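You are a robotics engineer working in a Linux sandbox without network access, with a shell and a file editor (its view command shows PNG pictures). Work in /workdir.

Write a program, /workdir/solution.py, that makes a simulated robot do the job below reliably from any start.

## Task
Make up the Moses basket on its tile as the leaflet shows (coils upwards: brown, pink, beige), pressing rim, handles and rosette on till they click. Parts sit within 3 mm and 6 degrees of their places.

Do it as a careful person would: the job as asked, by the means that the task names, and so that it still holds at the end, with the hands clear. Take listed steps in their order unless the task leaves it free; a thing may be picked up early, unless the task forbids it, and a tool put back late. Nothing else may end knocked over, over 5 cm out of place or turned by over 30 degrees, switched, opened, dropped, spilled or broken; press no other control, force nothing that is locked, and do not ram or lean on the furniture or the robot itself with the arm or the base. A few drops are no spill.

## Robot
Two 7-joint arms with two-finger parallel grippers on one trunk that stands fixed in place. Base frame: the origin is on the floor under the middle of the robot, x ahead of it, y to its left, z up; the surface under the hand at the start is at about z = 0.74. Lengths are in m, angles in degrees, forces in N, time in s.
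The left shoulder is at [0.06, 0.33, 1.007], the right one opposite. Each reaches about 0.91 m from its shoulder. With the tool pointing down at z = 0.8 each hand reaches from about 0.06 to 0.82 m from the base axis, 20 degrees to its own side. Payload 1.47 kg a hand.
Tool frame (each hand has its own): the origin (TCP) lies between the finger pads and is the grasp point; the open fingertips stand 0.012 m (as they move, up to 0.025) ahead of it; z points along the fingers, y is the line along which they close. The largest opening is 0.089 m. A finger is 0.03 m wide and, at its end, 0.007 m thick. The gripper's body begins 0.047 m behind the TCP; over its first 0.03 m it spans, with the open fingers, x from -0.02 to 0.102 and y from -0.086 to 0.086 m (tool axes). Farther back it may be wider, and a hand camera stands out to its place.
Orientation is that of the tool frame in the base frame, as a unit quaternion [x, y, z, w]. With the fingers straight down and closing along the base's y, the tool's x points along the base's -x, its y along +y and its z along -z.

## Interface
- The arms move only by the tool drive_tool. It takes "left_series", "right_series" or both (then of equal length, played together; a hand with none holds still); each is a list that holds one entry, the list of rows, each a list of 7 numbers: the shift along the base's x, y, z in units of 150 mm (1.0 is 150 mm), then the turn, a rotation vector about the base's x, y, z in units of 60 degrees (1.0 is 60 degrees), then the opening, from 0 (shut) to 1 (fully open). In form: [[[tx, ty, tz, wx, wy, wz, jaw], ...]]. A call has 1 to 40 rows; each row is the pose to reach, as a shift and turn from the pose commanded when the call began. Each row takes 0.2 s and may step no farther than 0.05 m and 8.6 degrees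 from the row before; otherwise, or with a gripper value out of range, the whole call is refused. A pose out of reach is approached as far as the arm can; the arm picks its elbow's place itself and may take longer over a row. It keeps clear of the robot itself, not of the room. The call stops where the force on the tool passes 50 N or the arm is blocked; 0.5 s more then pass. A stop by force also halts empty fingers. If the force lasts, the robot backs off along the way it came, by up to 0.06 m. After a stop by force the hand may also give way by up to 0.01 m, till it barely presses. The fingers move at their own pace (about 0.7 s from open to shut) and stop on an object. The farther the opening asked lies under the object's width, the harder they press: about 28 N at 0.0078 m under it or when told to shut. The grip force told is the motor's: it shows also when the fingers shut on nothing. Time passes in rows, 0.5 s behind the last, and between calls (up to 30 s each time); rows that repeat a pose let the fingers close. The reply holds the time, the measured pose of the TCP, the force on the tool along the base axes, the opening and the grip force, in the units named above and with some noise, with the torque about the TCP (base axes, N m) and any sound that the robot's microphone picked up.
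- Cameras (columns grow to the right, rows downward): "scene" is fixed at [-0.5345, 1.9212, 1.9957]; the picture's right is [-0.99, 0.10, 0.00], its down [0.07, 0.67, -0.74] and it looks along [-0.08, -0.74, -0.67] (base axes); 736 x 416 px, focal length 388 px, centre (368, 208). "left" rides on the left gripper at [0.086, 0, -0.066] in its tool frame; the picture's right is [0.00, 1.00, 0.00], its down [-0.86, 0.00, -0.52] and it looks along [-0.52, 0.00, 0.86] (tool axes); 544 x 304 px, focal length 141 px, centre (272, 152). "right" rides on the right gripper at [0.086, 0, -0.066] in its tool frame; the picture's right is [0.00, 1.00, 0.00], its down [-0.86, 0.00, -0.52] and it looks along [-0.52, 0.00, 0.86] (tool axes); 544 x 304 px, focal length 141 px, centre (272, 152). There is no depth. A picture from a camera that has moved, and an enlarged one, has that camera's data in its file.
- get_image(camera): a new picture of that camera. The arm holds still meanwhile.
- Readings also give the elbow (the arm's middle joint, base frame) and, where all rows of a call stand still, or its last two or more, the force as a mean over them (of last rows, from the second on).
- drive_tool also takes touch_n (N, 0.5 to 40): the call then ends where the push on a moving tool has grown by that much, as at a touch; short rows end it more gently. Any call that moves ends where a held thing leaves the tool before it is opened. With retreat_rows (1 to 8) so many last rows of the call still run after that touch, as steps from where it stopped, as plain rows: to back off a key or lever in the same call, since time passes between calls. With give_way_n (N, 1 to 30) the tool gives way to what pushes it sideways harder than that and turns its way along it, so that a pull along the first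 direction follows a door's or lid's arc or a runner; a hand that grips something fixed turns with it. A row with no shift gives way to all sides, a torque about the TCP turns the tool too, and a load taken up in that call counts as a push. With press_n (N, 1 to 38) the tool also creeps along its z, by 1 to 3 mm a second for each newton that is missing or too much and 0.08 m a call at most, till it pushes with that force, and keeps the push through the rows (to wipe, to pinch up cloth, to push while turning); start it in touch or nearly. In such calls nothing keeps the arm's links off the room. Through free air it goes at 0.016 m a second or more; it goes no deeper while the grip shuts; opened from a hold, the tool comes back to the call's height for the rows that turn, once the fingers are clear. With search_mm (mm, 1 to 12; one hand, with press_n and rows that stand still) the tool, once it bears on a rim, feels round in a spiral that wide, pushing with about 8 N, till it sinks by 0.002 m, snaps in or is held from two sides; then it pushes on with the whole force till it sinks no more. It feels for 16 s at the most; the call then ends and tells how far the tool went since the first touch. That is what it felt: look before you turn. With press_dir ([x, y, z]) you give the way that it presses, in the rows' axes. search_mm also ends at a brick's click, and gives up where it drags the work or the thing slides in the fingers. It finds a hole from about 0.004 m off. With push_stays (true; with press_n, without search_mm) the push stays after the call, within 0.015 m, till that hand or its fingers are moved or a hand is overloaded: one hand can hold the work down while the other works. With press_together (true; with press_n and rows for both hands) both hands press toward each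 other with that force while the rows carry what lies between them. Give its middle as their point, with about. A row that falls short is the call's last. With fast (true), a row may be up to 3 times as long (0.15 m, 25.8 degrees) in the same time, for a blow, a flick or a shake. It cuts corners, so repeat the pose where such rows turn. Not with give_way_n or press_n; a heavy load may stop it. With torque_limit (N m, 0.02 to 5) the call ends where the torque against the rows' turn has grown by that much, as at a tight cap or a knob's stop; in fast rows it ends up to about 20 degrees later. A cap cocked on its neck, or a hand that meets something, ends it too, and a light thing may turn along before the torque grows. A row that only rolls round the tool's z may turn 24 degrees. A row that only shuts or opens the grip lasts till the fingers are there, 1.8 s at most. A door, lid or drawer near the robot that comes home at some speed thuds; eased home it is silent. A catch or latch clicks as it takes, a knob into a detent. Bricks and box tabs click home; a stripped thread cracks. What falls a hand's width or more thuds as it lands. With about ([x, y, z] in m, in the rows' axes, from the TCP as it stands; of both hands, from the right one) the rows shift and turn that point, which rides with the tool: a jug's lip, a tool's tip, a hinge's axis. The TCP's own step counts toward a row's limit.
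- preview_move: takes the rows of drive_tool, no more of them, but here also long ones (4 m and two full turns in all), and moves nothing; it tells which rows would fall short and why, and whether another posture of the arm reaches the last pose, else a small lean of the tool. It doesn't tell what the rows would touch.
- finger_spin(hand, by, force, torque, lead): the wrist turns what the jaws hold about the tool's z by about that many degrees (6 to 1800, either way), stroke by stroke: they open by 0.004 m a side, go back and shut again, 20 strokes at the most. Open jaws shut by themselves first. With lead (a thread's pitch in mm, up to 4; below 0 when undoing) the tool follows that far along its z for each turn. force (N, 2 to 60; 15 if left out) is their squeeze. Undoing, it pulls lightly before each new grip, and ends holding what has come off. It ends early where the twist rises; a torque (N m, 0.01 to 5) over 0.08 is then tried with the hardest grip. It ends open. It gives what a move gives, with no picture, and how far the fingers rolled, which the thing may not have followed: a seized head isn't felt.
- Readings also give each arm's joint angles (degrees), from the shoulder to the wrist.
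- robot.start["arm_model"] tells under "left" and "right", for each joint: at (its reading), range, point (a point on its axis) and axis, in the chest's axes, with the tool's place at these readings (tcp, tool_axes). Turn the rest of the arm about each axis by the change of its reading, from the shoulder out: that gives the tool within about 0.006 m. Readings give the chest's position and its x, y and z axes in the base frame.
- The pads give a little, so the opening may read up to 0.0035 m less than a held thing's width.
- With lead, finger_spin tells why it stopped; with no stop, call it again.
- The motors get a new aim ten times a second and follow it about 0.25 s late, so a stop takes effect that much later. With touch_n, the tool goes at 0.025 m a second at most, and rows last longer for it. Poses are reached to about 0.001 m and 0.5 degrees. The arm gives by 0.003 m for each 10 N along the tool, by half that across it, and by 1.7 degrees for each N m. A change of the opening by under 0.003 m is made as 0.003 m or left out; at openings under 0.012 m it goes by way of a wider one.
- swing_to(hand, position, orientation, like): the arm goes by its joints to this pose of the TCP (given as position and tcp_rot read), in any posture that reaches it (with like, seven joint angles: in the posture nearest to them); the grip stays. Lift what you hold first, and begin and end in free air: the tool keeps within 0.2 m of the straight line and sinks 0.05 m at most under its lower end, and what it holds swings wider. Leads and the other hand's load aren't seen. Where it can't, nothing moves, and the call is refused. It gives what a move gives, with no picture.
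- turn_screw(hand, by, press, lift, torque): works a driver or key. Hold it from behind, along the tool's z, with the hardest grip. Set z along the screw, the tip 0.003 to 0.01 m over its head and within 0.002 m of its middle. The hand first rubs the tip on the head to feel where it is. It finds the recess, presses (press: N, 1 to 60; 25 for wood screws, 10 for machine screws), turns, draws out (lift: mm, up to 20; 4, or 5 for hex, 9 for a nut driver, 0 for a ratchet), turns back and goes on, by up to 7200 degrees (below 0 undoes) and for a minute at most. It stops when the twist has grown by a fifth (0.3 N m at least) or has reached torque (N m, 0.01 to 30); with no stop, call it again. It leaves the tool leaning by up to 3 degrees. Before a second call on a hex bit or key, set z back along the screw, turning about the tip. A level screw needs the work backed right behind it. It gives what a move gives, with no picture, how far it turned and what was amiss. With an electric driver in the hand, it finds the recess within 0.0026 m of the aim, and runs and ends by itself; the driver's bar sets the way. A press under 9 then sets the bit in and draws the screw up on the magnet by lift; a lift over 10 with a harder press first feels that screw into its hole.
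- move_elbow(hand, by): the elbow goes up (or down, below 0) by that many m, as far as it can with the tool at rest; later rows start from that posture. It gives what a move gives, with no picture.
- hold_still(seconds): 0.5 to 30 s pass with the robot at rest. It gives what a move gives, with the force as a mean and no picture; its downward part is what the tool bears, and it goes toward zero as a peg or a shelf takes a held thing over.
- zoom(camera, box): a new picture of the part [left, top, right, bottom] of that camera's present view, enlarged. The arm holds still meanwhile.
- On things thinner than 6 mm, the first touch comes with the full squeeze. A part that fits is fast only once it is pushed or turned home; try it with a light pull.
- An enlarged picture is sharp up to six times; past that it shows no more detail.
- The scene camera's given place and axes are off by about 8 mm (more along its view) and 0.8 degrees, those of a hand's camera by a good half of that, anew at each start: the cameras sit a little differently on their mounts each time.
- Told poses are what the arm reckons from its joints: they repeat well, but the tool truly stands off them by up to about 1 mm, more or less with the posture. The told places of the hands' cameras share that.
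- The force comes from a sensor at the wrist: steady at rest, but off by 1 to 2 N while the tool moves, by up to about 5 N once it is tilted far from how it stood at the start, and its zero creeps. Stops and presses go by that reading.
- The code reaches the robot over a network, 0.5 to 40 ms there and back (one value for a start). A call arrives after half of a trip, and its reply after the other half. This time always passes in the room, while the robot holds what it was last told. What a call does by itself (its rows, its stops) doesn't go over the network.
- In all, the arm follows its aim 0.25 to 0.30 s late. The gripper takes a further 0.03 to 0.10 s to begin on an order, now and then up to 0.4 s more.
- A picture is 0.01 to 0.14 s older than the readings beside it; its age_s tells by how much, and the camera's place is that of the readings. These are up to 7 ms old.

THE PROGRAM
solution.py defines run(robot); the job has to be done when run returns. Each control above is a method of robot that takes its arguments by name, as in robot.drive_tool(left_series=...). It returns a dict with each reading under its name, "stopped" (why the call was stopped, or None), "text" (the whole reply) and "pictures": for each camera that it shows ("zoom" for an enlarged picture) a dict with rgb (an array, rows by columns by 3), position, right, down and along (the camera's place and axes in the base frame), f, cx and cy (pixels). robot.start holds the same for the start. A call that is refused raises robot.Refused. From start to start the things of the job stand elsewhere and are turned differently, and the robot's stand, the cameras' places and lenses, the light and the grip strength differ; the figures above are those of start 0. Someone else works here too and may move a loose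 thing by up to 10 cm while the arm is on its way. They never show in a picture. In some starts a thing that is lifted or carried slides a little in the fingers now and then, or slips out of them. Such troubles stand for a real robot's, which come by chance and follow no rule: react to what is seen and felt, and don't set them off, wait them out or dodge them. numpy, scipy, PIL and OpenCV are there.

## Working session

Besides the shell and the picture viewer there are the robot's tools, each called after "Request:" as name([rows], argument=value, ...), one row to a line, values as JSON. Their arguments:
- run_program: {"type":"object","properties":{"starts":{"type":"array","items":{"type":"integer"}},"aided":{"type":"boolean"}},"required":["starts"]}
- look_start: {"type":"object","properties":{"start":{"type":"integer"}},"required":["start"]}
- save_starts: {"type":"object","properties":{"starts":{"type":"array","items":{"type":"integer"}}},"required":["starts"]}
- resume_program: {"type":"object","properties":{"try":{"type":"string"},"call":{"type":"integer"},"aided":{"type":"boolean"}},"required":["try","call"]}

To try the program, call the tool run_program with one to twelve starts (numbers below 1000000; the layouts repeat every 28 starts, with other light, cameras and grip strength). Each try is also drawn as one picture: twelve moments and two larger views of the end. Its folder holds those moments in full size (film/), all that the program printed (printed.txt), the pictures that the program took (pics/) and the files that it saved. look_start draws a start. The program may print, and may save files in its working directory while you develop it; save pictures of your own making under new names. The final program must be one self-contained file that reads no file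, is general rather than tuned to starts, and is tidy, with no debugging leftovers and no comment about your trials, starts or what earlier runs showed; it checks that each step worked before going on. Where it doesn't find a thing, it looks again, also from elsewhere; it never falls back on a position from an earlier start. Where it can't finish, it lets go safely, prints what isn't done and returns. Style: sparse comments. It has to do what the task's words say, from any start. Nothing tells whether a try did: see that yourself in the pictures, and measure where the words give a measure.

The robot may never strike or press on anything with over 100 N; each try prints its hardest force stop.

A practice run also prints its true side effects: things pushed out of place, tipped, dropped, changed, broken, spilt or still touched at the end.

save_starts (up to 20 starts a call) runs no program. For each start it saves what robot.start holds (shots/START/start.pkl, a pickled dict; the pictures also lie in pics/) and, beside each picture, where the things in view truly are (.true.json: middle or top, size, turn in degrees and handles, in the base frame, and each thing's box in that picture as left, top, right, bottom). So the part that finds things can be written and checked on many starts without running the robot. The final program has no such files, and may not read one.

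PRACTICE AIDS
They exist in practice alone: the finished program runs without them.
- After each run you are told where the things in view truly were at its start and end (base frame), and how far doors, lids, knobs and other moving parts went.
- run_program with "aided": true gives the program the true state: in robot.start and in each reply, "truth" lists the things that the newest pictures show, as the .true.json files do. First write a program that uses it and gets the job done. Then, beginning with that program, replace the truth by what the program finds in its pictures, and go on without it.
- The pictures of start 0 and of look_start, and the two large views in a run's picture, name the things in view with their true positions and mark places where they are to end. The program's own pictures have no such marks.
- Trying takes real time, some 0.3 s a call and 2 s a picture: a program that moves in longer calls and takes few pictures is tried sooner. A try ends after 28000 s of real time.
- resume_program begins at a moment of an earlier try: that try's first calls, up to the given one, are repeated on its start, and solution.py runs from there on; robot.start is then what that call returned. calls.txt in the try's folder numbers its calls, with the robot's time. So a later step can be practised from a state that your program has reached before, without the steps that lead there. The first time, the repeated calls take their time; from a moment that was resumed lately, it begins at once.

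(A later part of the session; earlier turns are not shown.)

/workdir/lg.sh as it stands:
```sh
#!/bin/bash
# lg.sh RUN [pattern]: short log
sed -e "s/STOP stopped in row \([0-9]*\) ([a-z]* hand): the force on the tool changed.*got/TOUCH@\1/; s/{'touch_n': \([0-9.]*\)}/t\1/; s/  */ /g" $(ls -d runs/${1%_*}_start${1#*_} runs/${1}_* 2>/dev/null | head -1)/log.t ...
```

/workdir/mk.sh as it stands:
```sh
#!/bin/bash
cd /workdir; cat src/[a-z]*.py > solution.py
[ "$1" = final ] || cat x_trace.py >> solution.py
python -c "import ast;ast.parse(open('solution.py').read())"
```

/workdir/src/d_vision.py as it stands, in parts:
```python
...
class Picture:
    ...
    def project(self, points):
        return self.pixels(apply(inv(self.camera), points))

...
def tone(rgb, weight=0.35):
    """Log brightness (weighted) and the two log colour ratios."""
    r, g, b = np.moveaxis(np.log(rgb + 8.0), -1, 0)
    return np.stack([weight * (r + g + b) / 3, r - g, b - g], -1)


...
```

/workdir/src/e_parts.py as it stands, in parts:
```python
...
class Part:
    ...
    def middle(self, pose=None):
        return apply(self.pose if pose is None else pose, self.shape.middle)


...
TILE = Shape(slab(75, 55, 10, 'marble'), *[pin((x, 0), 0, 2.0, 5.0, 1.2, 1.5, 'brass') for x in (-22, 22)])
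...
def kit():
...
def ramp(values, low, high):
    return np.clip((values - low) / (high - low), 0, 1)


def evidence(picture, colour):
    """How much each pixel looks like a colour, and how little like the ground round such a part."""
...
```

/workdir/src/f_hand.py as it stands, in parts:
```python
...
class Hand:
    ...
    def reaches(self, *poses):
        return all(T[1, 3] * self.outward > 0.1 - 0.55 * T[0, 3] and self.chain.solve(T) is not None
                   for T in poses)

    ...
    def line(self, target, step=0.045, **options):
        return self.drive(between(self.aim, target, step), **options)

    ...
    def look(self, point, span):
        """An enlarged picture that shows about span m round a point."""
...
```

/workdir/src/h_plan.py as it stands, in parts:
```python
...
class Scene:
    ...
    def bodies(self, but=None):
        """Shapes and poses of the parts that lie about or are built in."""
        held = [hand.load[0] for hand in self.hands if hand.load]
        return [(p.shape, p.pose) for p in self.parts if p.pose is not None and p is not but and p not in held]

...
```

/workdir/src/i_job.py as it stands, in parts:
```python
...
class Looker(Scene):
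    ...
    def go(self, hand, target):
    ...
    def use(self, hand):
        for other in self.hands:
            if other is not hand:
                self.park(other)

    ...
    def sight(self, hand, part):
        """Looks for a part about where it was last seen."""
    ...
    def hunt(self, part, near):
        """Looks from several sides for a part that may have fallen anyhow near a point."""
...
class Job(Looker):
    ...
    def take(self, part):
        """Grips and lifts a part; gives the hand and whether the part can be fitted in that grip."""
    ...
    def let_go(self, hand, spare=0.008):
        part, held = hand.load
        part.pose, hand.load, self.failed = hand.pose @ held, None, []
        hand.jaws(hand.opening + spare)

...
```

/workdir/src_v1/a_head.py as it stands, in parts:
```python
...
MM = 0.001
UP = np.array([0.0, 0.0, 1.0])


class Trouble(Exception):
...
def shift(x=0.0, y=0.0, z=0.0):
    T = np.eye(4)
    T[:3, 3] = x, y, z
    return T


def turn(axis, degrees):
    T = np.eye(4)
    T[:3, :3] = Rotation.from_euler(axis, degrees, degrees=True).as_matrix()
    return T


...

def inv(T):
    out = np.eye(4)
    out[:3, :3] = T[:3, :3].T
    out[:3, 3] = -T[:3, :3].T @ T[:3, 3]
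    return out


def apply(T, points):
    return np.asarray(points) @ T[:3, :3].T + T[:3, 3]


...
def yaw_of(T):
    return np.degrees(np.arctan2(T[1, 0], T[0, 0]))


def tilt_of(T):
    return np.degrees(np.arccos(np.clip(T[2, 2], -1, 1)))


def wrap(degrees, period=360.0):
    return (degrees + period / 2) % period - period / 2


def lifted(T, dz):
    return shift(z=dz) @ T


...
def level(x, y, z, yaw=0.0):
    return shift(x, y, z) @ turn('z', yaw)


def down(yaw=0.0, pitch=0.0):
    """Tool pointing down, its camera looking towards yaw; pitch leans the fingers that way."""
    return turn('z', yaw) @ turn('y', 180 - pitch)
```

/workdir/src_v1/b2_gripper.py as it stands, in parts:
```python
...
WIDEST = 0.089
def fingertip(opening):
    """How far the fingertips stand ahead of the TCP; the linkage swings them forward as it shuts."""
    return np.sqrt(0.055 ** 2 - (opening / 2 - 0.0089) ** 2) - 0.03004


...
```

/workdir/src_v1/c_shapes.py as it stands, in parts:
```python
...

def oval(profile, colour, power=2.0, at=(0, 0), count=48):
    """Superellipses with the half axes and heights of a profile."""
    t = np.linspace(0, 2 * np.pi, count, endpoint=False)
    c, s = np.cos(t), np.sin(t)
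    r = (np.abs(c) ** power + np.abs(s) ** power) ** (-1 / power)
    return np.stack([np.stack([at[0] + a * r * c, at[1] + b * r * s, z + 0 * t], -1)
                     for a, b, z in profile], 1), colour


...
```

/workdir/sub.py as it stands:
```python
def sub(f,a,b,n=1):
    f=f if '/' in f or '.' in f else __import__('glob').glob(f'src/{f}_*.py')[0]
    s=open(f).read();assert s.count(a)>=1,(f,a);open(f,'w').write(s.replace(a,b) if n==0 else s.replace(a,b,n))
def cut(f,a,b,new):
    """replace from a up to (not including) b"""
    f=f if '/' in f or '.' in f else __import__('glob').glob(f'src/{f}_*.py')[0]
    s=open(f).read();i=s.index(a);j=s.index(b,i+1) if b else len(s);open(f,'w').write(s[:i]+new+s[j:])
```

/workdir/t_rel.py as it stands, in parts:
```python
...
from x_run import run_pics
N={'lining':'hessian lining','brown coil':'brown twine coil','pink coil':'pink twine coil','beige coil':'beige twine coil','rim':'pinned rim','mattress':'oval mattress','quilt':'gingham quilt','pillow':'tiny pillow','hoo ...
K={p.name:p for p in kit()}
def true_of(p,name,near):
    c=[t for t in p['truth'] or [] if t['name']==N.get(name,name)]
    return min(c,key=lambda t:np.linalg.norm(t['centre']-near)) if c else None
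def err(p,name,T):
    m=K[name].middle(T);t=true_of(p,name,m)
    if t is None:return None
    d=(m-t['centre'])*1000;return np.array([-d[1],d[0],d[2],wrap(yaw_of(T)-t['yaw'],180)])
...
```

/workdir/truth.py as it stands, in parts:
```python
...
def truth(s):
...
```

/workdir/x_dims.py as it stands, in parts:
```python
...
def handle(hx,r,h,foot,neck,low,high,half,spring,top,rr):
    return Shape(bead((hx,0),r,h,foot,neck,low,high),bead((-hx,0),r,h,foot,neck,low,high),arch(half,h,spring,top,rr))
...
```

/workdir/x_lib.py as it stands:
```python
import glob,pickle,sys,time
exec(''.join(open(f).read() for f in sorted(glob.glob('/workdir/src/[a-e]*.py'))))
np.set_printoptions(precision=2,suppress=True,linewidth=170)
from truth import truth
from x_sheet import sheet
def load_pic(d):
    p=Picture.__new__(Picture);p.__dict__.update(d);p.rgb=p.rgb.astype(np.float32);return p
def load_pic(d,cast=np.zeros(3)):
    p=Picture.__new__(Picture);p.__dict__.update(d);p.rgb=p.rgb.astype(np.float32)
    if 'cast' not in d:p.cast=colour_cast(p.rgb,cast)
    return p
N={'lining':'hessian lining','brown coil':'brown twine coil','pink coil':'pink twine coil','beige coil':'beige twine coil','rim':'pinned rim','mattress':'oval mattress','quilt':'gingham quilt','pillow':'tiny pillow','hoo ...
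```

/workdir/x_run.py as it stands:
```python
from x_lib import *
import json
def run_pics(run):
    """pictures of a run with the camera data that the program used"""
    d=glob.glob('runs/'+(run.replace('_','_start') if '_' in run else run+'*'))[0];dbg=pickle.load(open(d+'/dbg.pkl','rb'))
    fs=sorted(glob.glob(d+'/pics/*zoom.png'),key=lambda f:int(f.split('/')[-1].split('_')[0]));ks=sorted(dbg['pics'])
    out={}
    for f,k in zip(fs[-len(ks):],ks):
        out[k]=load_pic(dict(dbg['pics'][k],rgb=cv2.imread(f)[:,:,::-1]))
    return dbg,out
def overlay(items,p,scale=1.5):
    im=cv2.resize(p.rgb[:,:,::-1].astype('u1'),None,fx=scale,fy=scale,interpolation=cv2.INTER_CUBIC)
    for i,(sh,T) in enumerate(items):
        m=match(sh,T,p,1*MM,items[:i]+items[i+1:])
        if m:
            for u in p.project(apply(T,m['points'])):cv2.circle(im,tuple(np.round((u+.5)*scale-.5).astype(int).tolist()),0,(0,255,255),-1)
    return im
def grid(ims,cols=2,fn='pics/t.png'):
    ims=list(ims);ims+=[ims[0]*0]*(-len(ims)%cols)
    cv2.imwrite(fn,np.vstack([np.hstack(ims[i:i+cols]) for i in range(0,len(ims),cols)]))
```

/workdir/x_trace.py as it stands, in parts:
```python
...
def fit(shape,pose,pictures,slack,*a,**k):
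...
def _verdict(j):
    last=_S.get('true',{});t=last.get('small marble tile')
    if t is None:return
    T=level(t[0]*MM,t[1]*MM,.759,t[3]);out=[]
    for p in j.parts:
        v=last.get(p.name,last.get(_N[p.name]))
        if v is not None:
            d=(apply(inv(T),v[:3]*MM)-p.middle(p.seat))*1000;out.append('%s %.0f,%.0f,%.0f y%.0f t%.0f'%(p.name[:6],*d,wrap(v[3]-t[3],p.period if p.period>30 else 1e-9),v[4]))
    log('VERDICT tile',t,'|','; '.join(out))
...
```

View /workdir/pics/t.png

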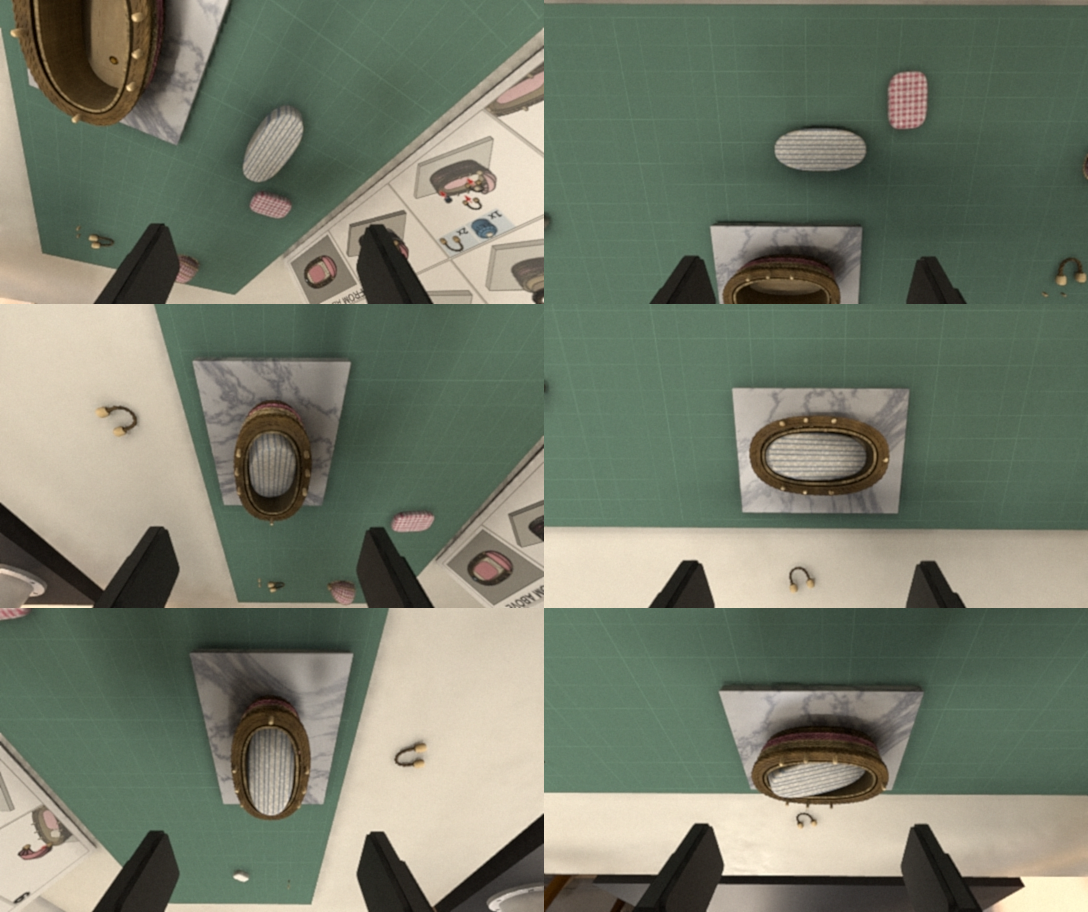

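```bash
cd /workdir && cat sub.py mkr.py && python - <<'E'
from sub import *
cut('a','def inv(T):','def apply(','')
sub('a',"UP = np.array([0.0, 0.0, 1.0])\n","UP = np.array([0.0, 0.0, 1.0])\ninv = np.linalg.inv\n")
sub('c','''def oval(profile''','''def joined(bodies):
    """Several shapes, each with its pose, as one."""
    whole, shapes = copy.copy(bodies[0][0]), [shape for shape, _ in bodies]
    starts = np.cumsum([0] + [len(shape.points) for shape in shapes])
    whole.points = np.vstack([apply(pose, shape.points) for shape, pose in bodies])
    whole.quads = np.vstack([shape.quads + start for shape, start in zip(shapes, starts)])
    whole.edges = np.vstack([shape.edges + start for shape, start in zip(shapes, starts)])
    whole.colours = np.concatenate([shape.colours for shape in shapes])
    return whole


def oval(profile''')
E
./mk.sh final; cat > t_fol.py <<'E'
from t_rel import *
np.set_printoptions(precision=1,suppress=True,linewidth=200)
ks=kit();R=collections.defaultdict(list)
for s in sys.argv[2:]:
    d,P=run_pics(sys.argv[1]+'_'+s);F=d['fits'];last=None
    for k,v in F.items():
        if v['who']=='gauge':last=v
        if v['who']!='follow' or v['name']=='lining':continue
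        p=d['pics'][v['pics'][-1]];t=true_of(p,'lining',np.zeros(3));tl=true_of(p,'small marble tile',np.zeros(3))
        if t is None or abs(t['centre'][2]-.778)>.0011 or abs(wrap(t['yaw']+90,180))>3:continue
        B=level(*v['pose'][:2,3],d['bench'][1][2,3] if abs(d['bench'][1][2,3]-.759)<.002 else .7593,yaw_of(v['pose']))
        if np.linalg.norm(B[:2,3]-t['centre'][:2])>.004:continue
        i=[q.name for q in ks].index(v['name']);held=F[k-1]['who']=='gauge';pic=P[v['pics'][-1]]
        oth=[(ks[i].shape,last['T'])] if held else [(ks[i].shape,B@ks[i].seat)]
        out={}
        for w,idx in dict(one=[4 if i>4 else 0],rings=list(range(min(i,5))),top=[min(i,5)-1]).items():
            o=oth+[(q.shape,B@q.seat) for j,q in enumerate(ks[:i]) if j not in idx]
            T,q=fit(joined([(ks[j].shape,ks[j].seat) for j in idx]),B,[pic],(2,2,.01,.01,.01,2),others=o)
            out[w]=np.r_[err(p,'lining',T)[[0,1,3]],q]
        T,q=fit(TILE,B,[pic],(2,2,.01,.01,.01,2),others=o+[(q.shape,B@q.seat) for q in ks[:i]],only=('marble',));out['tile']=np.r_[err(p,'lining',T)[[0,1,3]],q]
        e=err(p,v['name'],last['T']) if held else None
        for w in out:
            R[v['name'],held,w].append(np.r_[out[w][:3]-(e[[0,1,3]] if e is not None else 0),out[w][3]])
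for k,a in R.items():
    a=np.array(a);print('%-14s'%k[0],int(k[1]),'%-6s'%k[2],len(a),'mean',a[:,:3].mean(0),'sd',a[:,:3].std(0),'q %.2f min %.2f'%(a[:,3].mean(),a[:,3].min()))
E
python t_fol.py 026 0 1 2 3 4 5 8 9 12 14 25 | grep -v "handle\|quilt\|pillow"
```

```text
def sub(f,a,b,n=1):
    f=f if '/' in f or '.' in f else __import__('glob').glob(f'src/{f}_*.py')[0]
    s=open(f).read();assert s.count(a)>=1,(f,a);open(f,'w').write(s.replace(a,b) if n==0 else s.replace(a,b,n))
def cut(f,a,b,new):
    """replace from a up to (not including) b"""
    f=f if '/' in f or '.' in f else __import__('glob').glob(f'src/{f}_*.py')[0]
    s=open(f).read();i=s.index(a);j=s.index(b,i+1) if b else len(s);open(f,'w').write(s[:i]+new+s[j:])
"""python mkr.py TRY CALL [number of parts] [experiment file]: solution.py that resumes from a checkpoint"""
import sys,glob,pickle,base64,os
os.system('./mk.sh')
d=pickle.load(open(glob.glob('runs/'+(sys.argv[1].replace('_','_start') if '_' in sys.argv[1] else sys.argv[1]+'*')+'/dbg.pkl')[0],'rb'));c=int(sys.argv[2])
with open('solution.py','a') as f:
    f.write('\nRESUME=(%d,%r,%d)\n'%(c,base64.b64encode(d['checks'][c]),int(sys.argv[3]) if len(sys.argv)>3 else 99))
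    if len(sys.argv)>4:f.write(open(sys.argv[4]).read())
brown coil     1 one    11 mean [ 0.3 -0.1  0. ] sd [0.4 0.4 0.3] q 0.94 min 0.68
brown coil     1 rings  11 mean [ 0.3 -0.1  0. ] sd [0.4 0.4 0.3] q 0.94 min 0.68
brown coil     1 top    11 mean [ 0.3 -0.1  0. ] sd [0.4 0.4 0.3] q 0.94 min 0.68
brown coil     1 tile   11 mean [-0.4 -0.2  0.1] sd [0.8 0.6 0.6] q 0.94 min 0.44
brown coil     0 one    12 mean [ 0.9  0.1 -0.2] sd [1.2 0.7 0.4] q 0.75 min 0.58
brown coil     0 rings  12 mean [ 0.9  0.1 -0.2] sd [1.2 0.7 0.4] q 0.75 min 0.58
brown coil     0 top    12 mean [ 0.9  0.1 -0.2] sd [1.2 0.7 0.4] q 0.75 min 0.58
brown coil     0 tile   12 mean [-0.1 -0.2  0. ] sd [0.7 0.5 0.4] q 0.99 min 0.94
pink coil      1 one    12 mean [-0.2 -0.   0.3] sd [1.  0.4 0.7] q 0.87 min 0.79
pink coil      1 rings  12 mean [-0.1 -0.   0.3] sd [0.6 0.4 0.6] q 0.89 min 0.80
pink coil      1 top    12 mean [-0.3  0.   0.3] sd [0.5 0.4 0.6] q 0.84 min 0.64
pink coil      1 tile   12 mean [-0.3 -0.1 -0. ] sd [0.6 0.6 0.6] q 0.95 min 0.46
pink coil      0 one    11 mean [ 0.9  0.  -0.3] sd [1.2 0.6 0.3] q 0.78 min 0.71
pink coil      0 rings  11 mean [ 0.8 -0.1 -0.1] sd [1.1 0.7 0.3] q 0.68 min 0.57
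pink coil      0 top    11 mean [-0.3 -0.7 -0. ] sd [1.1 0.9 0.8] q 0.79 min 0.50
pink coil      0 tile   11 mean [-0.  -0.2 -0.2] sd [0.9 0.6 0.5] q 0.94 min 0.58
beige coil     1 one    8 mean [-0.  -0.1  0.1] sd [1.3 0.2 0.6] q 0.88 min 0.75
beige coil     1 rings  8 mean [-0.  -0.1 -0.1] sd [0.8 0.3 0.4] q 0.74 min 0.59
beige coil     1 top    8 mean [-0.3 -0.3  0.1] sd [0.6 0.4 0.6] q 0.86 min 0.76
beige coil     1 tile   8 mean [ 0.  -0.3  0. ] sd [0.6 0.6 0.6] q 0.92 min 0.46
beige coil     0 one    8 mean [ 1.   0.4 -0.1] sd [1.  0.8 0.5] q 0.46 min 0.39
beige coil     0 rings  8 mean [-0.4  0.6 -0.7] sd [0.9 0.9 1.1] q 0.42 min 0.36
beige coil     0 top    8 mean [-0.1  0.1  0.3] sd [0.8 1.2 0.5] q 0.74 min 0.53
beige coil     0 tile   8 mean [-0.  -0.1 -0.1] sd [0.7 0.6 0.7] q 0.98 min 0.93
rim            1 one    7 mean [-0.9 -0.5  1.2] sd [1.1 1.  0.8] q 0.63 min 0.36
rim            1 rings  7 mean [-0.5 -0.3  0.6] sd [0.7 0.3 0.8] q 0.63 min 0.44
rim            1 top    7 mean [-0.4  0.1  0.1] sd [0.5 0.4 0.7] q 0.82 min 0.75
rim            1 tile   7 mean [-0.9 -0.4  0. ] sd [1.3 0.5 0.8] q 0.89 min 0.35
rim            0 one    11 mean [-1.1  0.2  0.1] sd [0.8 0.8 0.9] q 0.81 min 0.33
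rim            0 rings  11 mean [-0.8  0.2  0.8] sd [0.8 1.  0.8] q 0.59 min 0.44
rim            0 top    11 mean [-0.4 -0.   0.5] sd [0.9 1.  0.6] q 0.59 min 0.42
rim            0 tile   11 mean [-0.2  0.1 -0.1] sd [0.5 0.6 0.4] q 0.99 min 0.98
mattress       1 one    5 mean [-0.1 -0.1  0.1] sd [0.5 0.5 0.8] q 0.81 min 0.67
mattress       1 rings  5 mean [-0.1 -0.2  0.2] sd [0.6 0.5 0.8] q 0.71 min 0.60
mattress       1 top    5 mean [-0.1 -0.1  0.1] sd [0.5 0.5 0.8] q 0.81 min 0.67
mattress       1 tile   5 mean [-0.  -0.1  0.2] sd [0.7 0.8 0.2] q 0.93 min 0.68
mattress       0 one    5 mean [ 0.   0.2 -0.3] sd [0.6 0.8 1. ] q 0.81 min 0.64
mattress       0 rings  5 mean [ 0.2  0.2 -0.4] sd [0.5 0.8 1.1] q 0.71 min 0.56
mattress       0 top    5 mean [ 0.   0.2 -0.3] sd [0.6 0.8 1. ] q 0.81 min 0.64
mattress       0 tile   5 mean [-0.   0.2 -0.2] sd [0.6 0.5 0.5] q 1.00 min 0.99
hood           1 one    5 mean [ 0.7  0.2 -0.7] sd [0.9 0.3 1.1] q 0.84 min 0.61
hood           1 rings  5 mean [ 0.8  0.2 -0.6] sd [0.9 0.3 1. ] q 0.81 min 0.55
hood           1 top    5 mean [ 0.7  0.2 -0.7] sd [0.9 0.3 1.1] q 0.84 min 0.61
hood           1 tile   5 mean [ 0.8  0.4 -1.1] sd [0.9 0.5 1. ] q 0.89 min 0.49
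hood           0 one    4 mean [-0.3  0.3  0.1] sd [0.4 1.  0.7] q 0.90 min 0.88
hood           0 rings  4 mean [-0.1  0.3  0.2] sd [0.4 1.  0.8] q 0.85 min 0.81
hood           0 top    4 mean [-0.3  0.3  0.1] sd [0.4 1.  0.7] q 0.90 min 0.88
hood           0 tile   4 mean [-0.3  0.2 -0.1] sd [0.5 0.6 1. ] q 0.99 min 0.99
rosette        1 one    9 mean [ 1.3 -0.2  9.2] sd [ 1.3  0.5 58.4] q 0.57 min 0.28
rosette        1 rings  9 mean [ 0.6 -0.4  9.3] sd [ 0.4  0.5 58.7] q 0.66 min 0.58
rosette        1 top    9 mean [ 1.3 -0.2  9.2] sd [ 1.3  0.5 58.4] q 0.57 min 0.28
rosette        1 tile   9 mean [ 1.2 -0.1  9.2] sd [ 0.8  0.5 59.3] q 0.78 min 0.50
rosette        0 one    6 mean [-0.4 -0.  -0.1] sd [0.3 0.6 1. ] q 0.55 min 0.40
rosette        0 rings  6 mean [-0.1  0.  -0.2] sd [0.4 0.6 0.8] q 0.60 min 0.53
rosette        0 top    6 mean [-0.4 -0.  -0.1] sd [0.3 0.6 1. ] q 0.55 min 0.40
rosette        0 tile   6 mean [-0.6 -0.1 -0. ] sd [0.6 0.5 0.5] q 1.00 min 0.98
```

```bash
cd /workdir && cat > x_e1.py <<'E'
def tr(name):
    return [np.r_[np.array(t['centre'])*1000,t['yaw'],t['tilt']] for t in _S['now'] if t['name']==_N[name]]
def drag(j,hand,part,P,motion,yaw,pre):
    hand.asked=0.0;tool=shift(*P)@down(yaw)@shift(z=-fingertip(0))
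    j.use(hand);j.go(hand,lifted(tool,.05));hand.look(P,.15);log('BEFORE',part.name,tr(part.name))
    hand.line(lifted(tool,.004))
    if not hand.line(lifted(tool,-.004),.6*MM,touch_n=2):
        s=lifted(hand.aim,-pre*MM);hand.line(s,settle=3);M=shift(*P)@motion@shift(*-P)
        hand.line(M@s,.003,settle=3)
    hand.line(lifted(hand.aim,.05),.008);hand.asked=WIDEST;hand.line(hand.aim);hand.look(P,.15);log('AFTER',part.name,tr(part.name),'wanted',motion[:2,3]*1000,yaw_of(motion))
    j.sight(hand,part)
def experiment(j):
    by={p.name:p for p in j.parts};R,L=j.hands
    def near(p):return min(j.hands,key=lambda h:np.linalg.norm(p.middle()-h.chain.shoulder))
    for name,moves in (('first handle',[(level(.025,0,0),1),(level(0,.02,0,30),1.5)]),('pillow',[(level(-.004,0,0),1),(level(0,-.002,0,8),1)]),('quilt',[(level(-.004,0,0),1),(level(-.002,0,0,-6),1.5),(level(-.03,0,0),1)])):
        p=by[name]
        for m,pre in moves:
            try:
                h=near(p);pts=apply(p.pose,p.shape.points);top=pts[pts[:,2]>pts[:,2].max()-MM];P=np.r_[top[:,:2].mean(0),top[:,2].max()]
                yaw=next(y for y in (180,210,150,240,120,270,90) if h.reaches(shift(*P)@down(y)@shift(z=-.025),shift(*P)@down(y)@shift(z=-.075)))
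                drag(j,h,p,P,m,yaw,pre)
            except Exception as e:log('FAILED',name,repr(e))
    for name,places in (('pillow',[(.0,.03,.012),(-.12,.0,.03)]),('mattress',[(.0,-.03,.012),(-.13,.1,.03)])):
        p=by[name]
        for dx,dy,dz in places:
            try:
                h,ready=j.take(p);P=j.bench.tile[:3,3]+(dx,dy,dz+.02)
                j.go(h,shift(*(P-p.middle(h.aim@h.load[1])))@h.aim);j.let_go(h);h.line(lifted(h.aim,.05))
                j.hunt(p,P);t=tr(name)[0];p.pose=level(t[0]*MM,t[1]*MM,t[2]*MM,t[3])@shift(*-p.shape.middle);p.lost=False
                j.sight=lambda hand,part:hand.look(part.middle(),.1);j.refine=lambda part,pose,pics:(1,pose)
            except Exception as e:log('FAILED',name,repr(e))
E
python - <<'E'
import pickle
for s in (14,25,12):
    d=pickle.load(open(f'/workdir/runs/026_start{s}/dbg.pkl','rb'));print(list(d['checks'])[:3])
E
grep -m1 survey runs/026_start14/log.txt; python mkr.py 026_14 74 99 x_e1.py; ls runs/026_start14 | head; head -3 runs/026_start14/calls.txt
```

```text
[74, 99, 125]
[74, 102, 141]
[74, 100, 127]
  survey lining (496.3 115.1 749.4 y116.0 t0.0); brown coil (548.7 -247.5 749.4 y88.0 t0.0); pink coil (624.5 144.6 749.4 y90.0 t0.0); beige coil (621.0 -205.8 749.4 y90.0 t0.0); rim (717.0 -0.9 749.4 y11.0 t0.0); mattress (708.2 161.3 749.4 y96.0 t0.0); quilt (690.1 -182.8 749.4 y21.0 t0.0); pillow (773.0 253.0 749.4 y135.0 t0.0); hood (713.9 -336.8 749.4 y11.0 t4.5); first handle (525.3 -350.6 754.8 y109.0 t98.0); second handle (480.7 202.4 756.2 y-63.0 t121.7); rosette (679.0 292.8 749.4 y0.0 t0.0); bias [-0.15  0.02  0.21]
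calls.txt
dbg.pkl
film
film.png
log.txt
pics
printed.txt
solution.py
1 1.3 s drive_tool
2 4.5 s swing_to
3 5.7 s drive_tool
```

Request:
resume_program(try="026_start14", call=74, aided=true)

```text
start 14: the program ran to its end; ended at 403 s after 162 calls; force stops 0; side effects: none; picture: runs/027_start14/film.png
truly, at the start (base frame, m): hessian lining middle [0.496, 0.116, 0.768], turned 119.0 degrees; brown twine coil middle [0.546, -0.248, 0.753], turned -91.0 degrees; pink twine coil middle [0.625, 0.145, 0.753], turned -90.0 degrees; beige twine coil middle [0.62, -0.205, 0.753], turned -90.0 degrees; oval mattress middle [0.708, 0.162, 0.758], turned 95.0 degrees; tiny pillow middle [0.772, 0.253, 0.754], turned -47.0 degrees; gingham quilt middle [0.689, -0.182, 0.753], turned 20.0 degrees; gingham hood middle [0.7, -0.337, 0.765], turned 8.0 degrees; pinned rim middle [0.715, -0.001, 0.756], turned 10.0 degrees; twine handle middle [0.47, 0.196, 0.749], turned -69.0 degrees; twine handle middle [0.537, -0.346, 0.752], turned 108.0 degrees; small marble tile middle [0.55, -0.03, 0.756], turned -90.0 degrees; green project board middle [0.635, -0.03, 0.747], turned -90.0 degrees
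truly, at the end (base frame, m): hessian lining middle [0.496, 0.116, 0.768], turned 119.0 degrees; brown twine coil middle [0.546, -0.248, 0.753], turned -91.0 degrees; pink twine coil middle [0.625, 0.145, 0.753], turned -90.0 degrees; beige twine coil middle [0.611, -0.208, 0.753], turned -83.0 degrees; oval mattress middle [0.421, 0.072, 0.749], turned 97.0 degrees; tiny pillow middle [0.447, -0.054, 0.745], turned 127.0 degrees; gingham quilt middle [0.658, -0.182, 0.753], turned 18.0 degrees; gingham hood middle [0.7, -0.337, 0.765], turned 8.0 degrees; pinned rim middle [0.715, -0.001, 0.756], turned 10.0 degrees; twine handle middle [0.469, 0.196, 0.748], turned -69.0 degrees; twine handle middle [0.539, -0.347, 0.752], turned 97.0 degrees; ribbon rosette middle [0.679, 0.292, 0.755], turned 107.0 degrees; small marble tile middle [0.55, -0.03, 0.756], turned -90.0 degrees; green project board middle [0.635, -0.03, 0.747], turned -90.0 degrees
```

```bash
cd /workdir; ./lg.sh 027_14 | grep "BEFORE\|AFTER\|FAILED\|HUNT\|TRUE beige\|TOUCH\|drive . 1[0-9] \[" | cut -c1-150
```

```text
 #77 121.6s drive r 14 [ 527.6 -350.1 833.3] F [ 0.1 -0.1 -0.2] op 0.0/22.6 
BEFORE first handle [array([470., 196., 749., -69., 125.]), array([ 537., -346., 752., 108., 97.])]
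 #80 126.5s drive r 16 t2 [ 527.3 -350.2 780.3] F [ 0.2 -0.1 0.5] op 0.0/22.7 TOUCH@15 
 #82 130.8s drive r 12 [ 552.1 -350.2 779.7] F [ 0.2 0. -0.3] op 0.0/23.1 
AFTER first handle [array([469., 196., 748., -69., 125.]), array([ 540., -347., 752., 99., 97.])] wanted [25. 0.] 0.0
BEFORE first handle [array([469., 196., 748., -69., 125.]), array([ 540., -347., 752., 99., 97.])]
AFTER first handle [array([469., 196., 748., -69., 125.]), array([ 539., -347., 752., 97., 97.])] wanted [ 0. 20.] 29.999999999999996
FAILED pillow StopIteration()
FAILED pillow StopIteration()
 #95 150.8s drive r 11 [ 690.2 -183. 832.2] F [ 0.1 -0.3 0. ] op 0.0/22.4 
BEFORE quilt [array([ 689., -182., 753., 20., 0.])]
 #98 155.0s drive r 16 t2 [ 690.1 -182.6 782.3] F [0.3 0. 0.7] op 0.0/22.6 TOUCH@12 
AFTER quilt [array([ 685., -182., 753., 20., 0.])] wanted [-4. 0.] 0.0
BEFORE quilt [array([ 685., -182., 753., 20., 0.])]
 #108 168.2s drive r 16 t2 [ 685.8 -182.4 782.3] F [ 0. -0.2 -0.3] op 0.0/22.7 TOUCH@9 
AFTER quilt [array([ 683., -182., 753., 18., 0.])] wanted [-2. 0.] -6.000000000000001
BEFORE quilt [array([ 683., -182., 753., 18., 0.])]
 #118 181.2s drive r 16 t2 [ 683.1 -181.7 782.5] F [ 0.4 -0.1 0.5] op 0.0/22.7 TOUCH@9 
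 TRUE beige twine coil [ 611. -207. 753. -84. 0.]
 #120 185.9s drive r 14 [ 653.2 -181.7 782.5] F [ 1.8 -0.2 2.1] op 0.0/21.5 
AFTER quilt [array([ 658., -182., 753., 18., 0.])] wanted [-30. 0.] 0.0
 #135 208.6s drive l 13 t2 [771.2 254.8 776.2] F [-0.2 0.4 0. ] op 36.8/0.1 TOUCH@7 
 #141 217.2s drive l 14 [550.1 1.4 814.8] F [ 0. 0.5 -0.2] op 24.3/3.7 
 #145 223.8s drive l 10 [551. 23.4 887.1] F [ 0.1 0.2 -0.2] op 89.0/0.0 
 #147 228.2s drive l 19 [500.8 1.2 907.2] F [-0.1 0.4 -0.2] op 89.0/0.0 
 #149 232.6s drive l 19 [551.2 -22.2 887. ] F [ 0. 0.2 -0.2] op 89.0/0.1 
 #151 236.4s drive l 16 [585. 1.1 881.2] F [ 0.2 -0.4 0. ] op 89.0/0.2 
 HUNT pillow False False true [549. 2. 766. -49. 30.]
 #157 253.7s drive r 19 [549.4 1.9 879.9] F [ 0.3 0.2 -0.4] op 89.0/0.0 
 #173 278.1s drive r 19 [380.5 -30. 908.3] F [ 0.8 -0.1 0.4] op 89.0/0.1 
 #175 282.5s drive r 19 [430.6 -52.5 887.3] F [ 0.2 -0.1 0. ] op 89.0/0.0 
 #177 286.3s drive r 16 [464.7 -30. 881.3] F [-0.8 0. -0.4] op 89.0/0.1 
 HUNT pillow False False true [447. -54. 745. 127. 180.]
 #194 318.9s drive l 12 [551.7 -60.6 819. ] F [-0.1 0. -0.1] op 35.5/3.7 
 #200 332.3s drive r 18 [550.8 -36.9 886.7] F [-0.1 -0.1 0.4] op 89.0/0.1 
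 #202 336.7s drive r 19 [500.5 -59.7 908.1] F [0.8 0. 0.6] op 89.0/0.1 
 #204 341.1s drive r 19 [550.9 -82.3 887.5] F [-0.1 0.2 0.3] op 89.0/0.3 
 #206 344.9s drive r 16 [584.6 -60.1 881.2] F [-0.7 -0.3 -0.5] op 89.0/0.1 
 HUNT mattress False False true [552. -61. 772. 95. 7.]
 #211 362.4s drive r 11 [552.3 -60.6 889.2] F [-0.3 -0.4 -0.5] op 89.0/0.0 
 #221 373.3s drive r 10 [421.4 70.5 835.8] F [-0.3 0. -0.4] op 35.5/3.1 
 #227 384.8s drive l 17 [420.7 93. 886.9] F [-0.1 0.1 0.2] op 89.0/0.0 
 #229 389.2s drive l 19 [370.9 70.6 907.5] F [-0.3 0.4 0. ] op 89.0/0.0 
 #231 393.6s drive l 19 [420.9 47.8 886.9] F [-0.2 -0.3 0.4] op 89.0/0.0 
 #233 397.4s drive l 16 [454.6 70.7 880.7] F [ 0.1 -0.3 0.3] op 89.0/0.1 
 HUNT mattress False False true [421. 72. 749. 97. 0.]
```

```bash
cd /workdir
python - <<'E'
from x_run import *
d,P=run_pics('027_14')
ims=[]
for h in d['hunts']:
    for k in h['pics'][:3]:
        p=P[k];u=np.round(p.project(h['true'][:3]/1000)).astype(int);im=np.pad(p.rgb,((100,100),(100,100),(0,0)))[u[1]+40:u[1]+160,u[0]+20:u[0]+180]
        ims.append(cv2.resize(im[:,:,::-1].astype('u1'),None,fx=2,fy=2,interpolation=cv2.INTER_CUBIC))
grid(ims,3)
E
```

```text
(no output)
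```

View /workdir/pics/t.png

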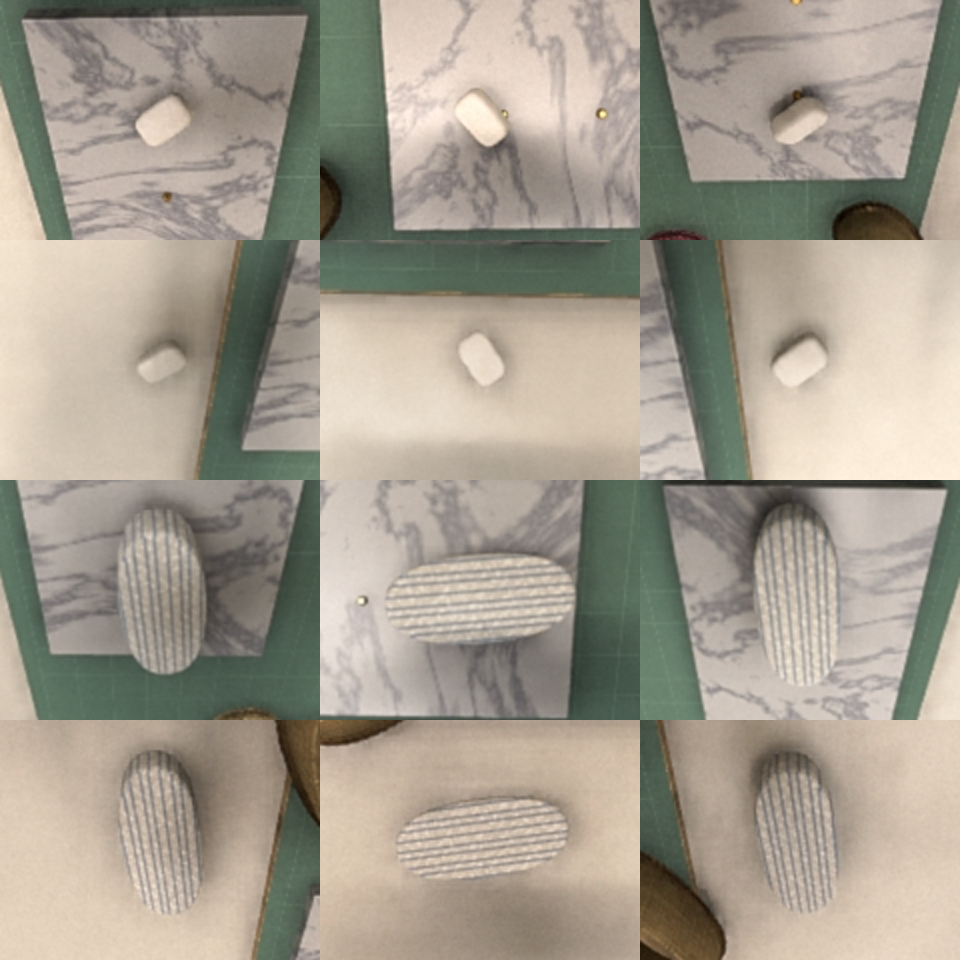

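```bash
cd /workdir && cat > t_white.py <<'E'
from x_run import *
d,P=run_pics('027_14');K={p.name:p for p in kit()}
def cues(p):
    sh=tone(cv2.GaussianBlur(p.rgb,(0,0),0.6),1.0)-p.cast;light=sh[...,0];pale=evidence(p,'white')[...,0]
    pale=cv2.erode((pale>.8).astype(np.float32),np.ones((3,3)))
    def mean(a,s):return cv2.GaussianBlur(a*pale,(0,0),s)/(cv2.GaussianBlur(pale,(0,0),s)+1e-3)
    top=mean(light,1.5)-mean(light,12)
    warm=sh[...,1]-sh[...,2]
    fine=mean(warm,.7)-mean(warm,2.5);fl=light-mean(light,2)
    return pale*ramp(top,0,.16),pale*ramp(np.sqrt(np.maximum(mean(fine*fl,3),0)),0,.04),pale*ramp(np.sqrt(mean(fl*fl,3)),0,.1)
ims=[]
for h in d['hunts']:
    part=K[h['part']];t=h['true'];T=level(*t[:3]/1000,t[3])@shift(*-part.shape.middle)
    for Ts in [T@shift(*part.shape.middle)@turn(a,s*(t[4]%180))@shift(*-part.shape.middle) for a in 'xy' for s in (1,-1)][:4 if t[4]%180 else 1]:
        R,q=fit(part.shape,Ts,[P[k] for k in h['pics']],(4,4,4,10,10,10),(4,2.5,1.5,1));print(h['part'],(part.middle(R)*1000-t[:3]).round(1),round(wrap(yaw_of(R)-t[3],180)),round(tilt_of(R)),t[4],round(q,2))
    p=P[h['pics'][1]];u=np.round(p.project(t[:3]/1000)).astype(int)
    for im in (p.rgb[:,:,::-1],)+tuple(np.dstack([c*255]*3) for c in cues(p)):
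        ims.append(np.pad(im,((200,200),(200,200),(0,0)))[u[1]+100:u[1]+300,u[0]+70:u[0]+330].astype('u1'))
grid(ims,4)
E
python t_white.py
```

```text
pillow [ 0.5 -0.2  0.5] 1 19 30.0 0.43
pillow [ 0.7 -0.1  0.4] 2 6 30.0 0.47
pillow [0.9 0.1 0.3] 0 22 30.0 0.44
pillow [ 1.2 -0.4 -0.5] 2 29 30.0 0.48
pillow [-0.3  0.   5.9] 2 8 180.0 0.38
mattress [0.7 0.6 1. ] 0 7 7.0 0.41
mattress [0.7 0.6 1. ] 0 6 7.0 0.41
mattress [0.7 0.6 1. ] 0 7 7.0 0.41
mattress [0.7 0.6 1. ] 0 7 7.0 0.42
mattress [-1.2  1.3  3.7] 1 2 0.0 0.1
```

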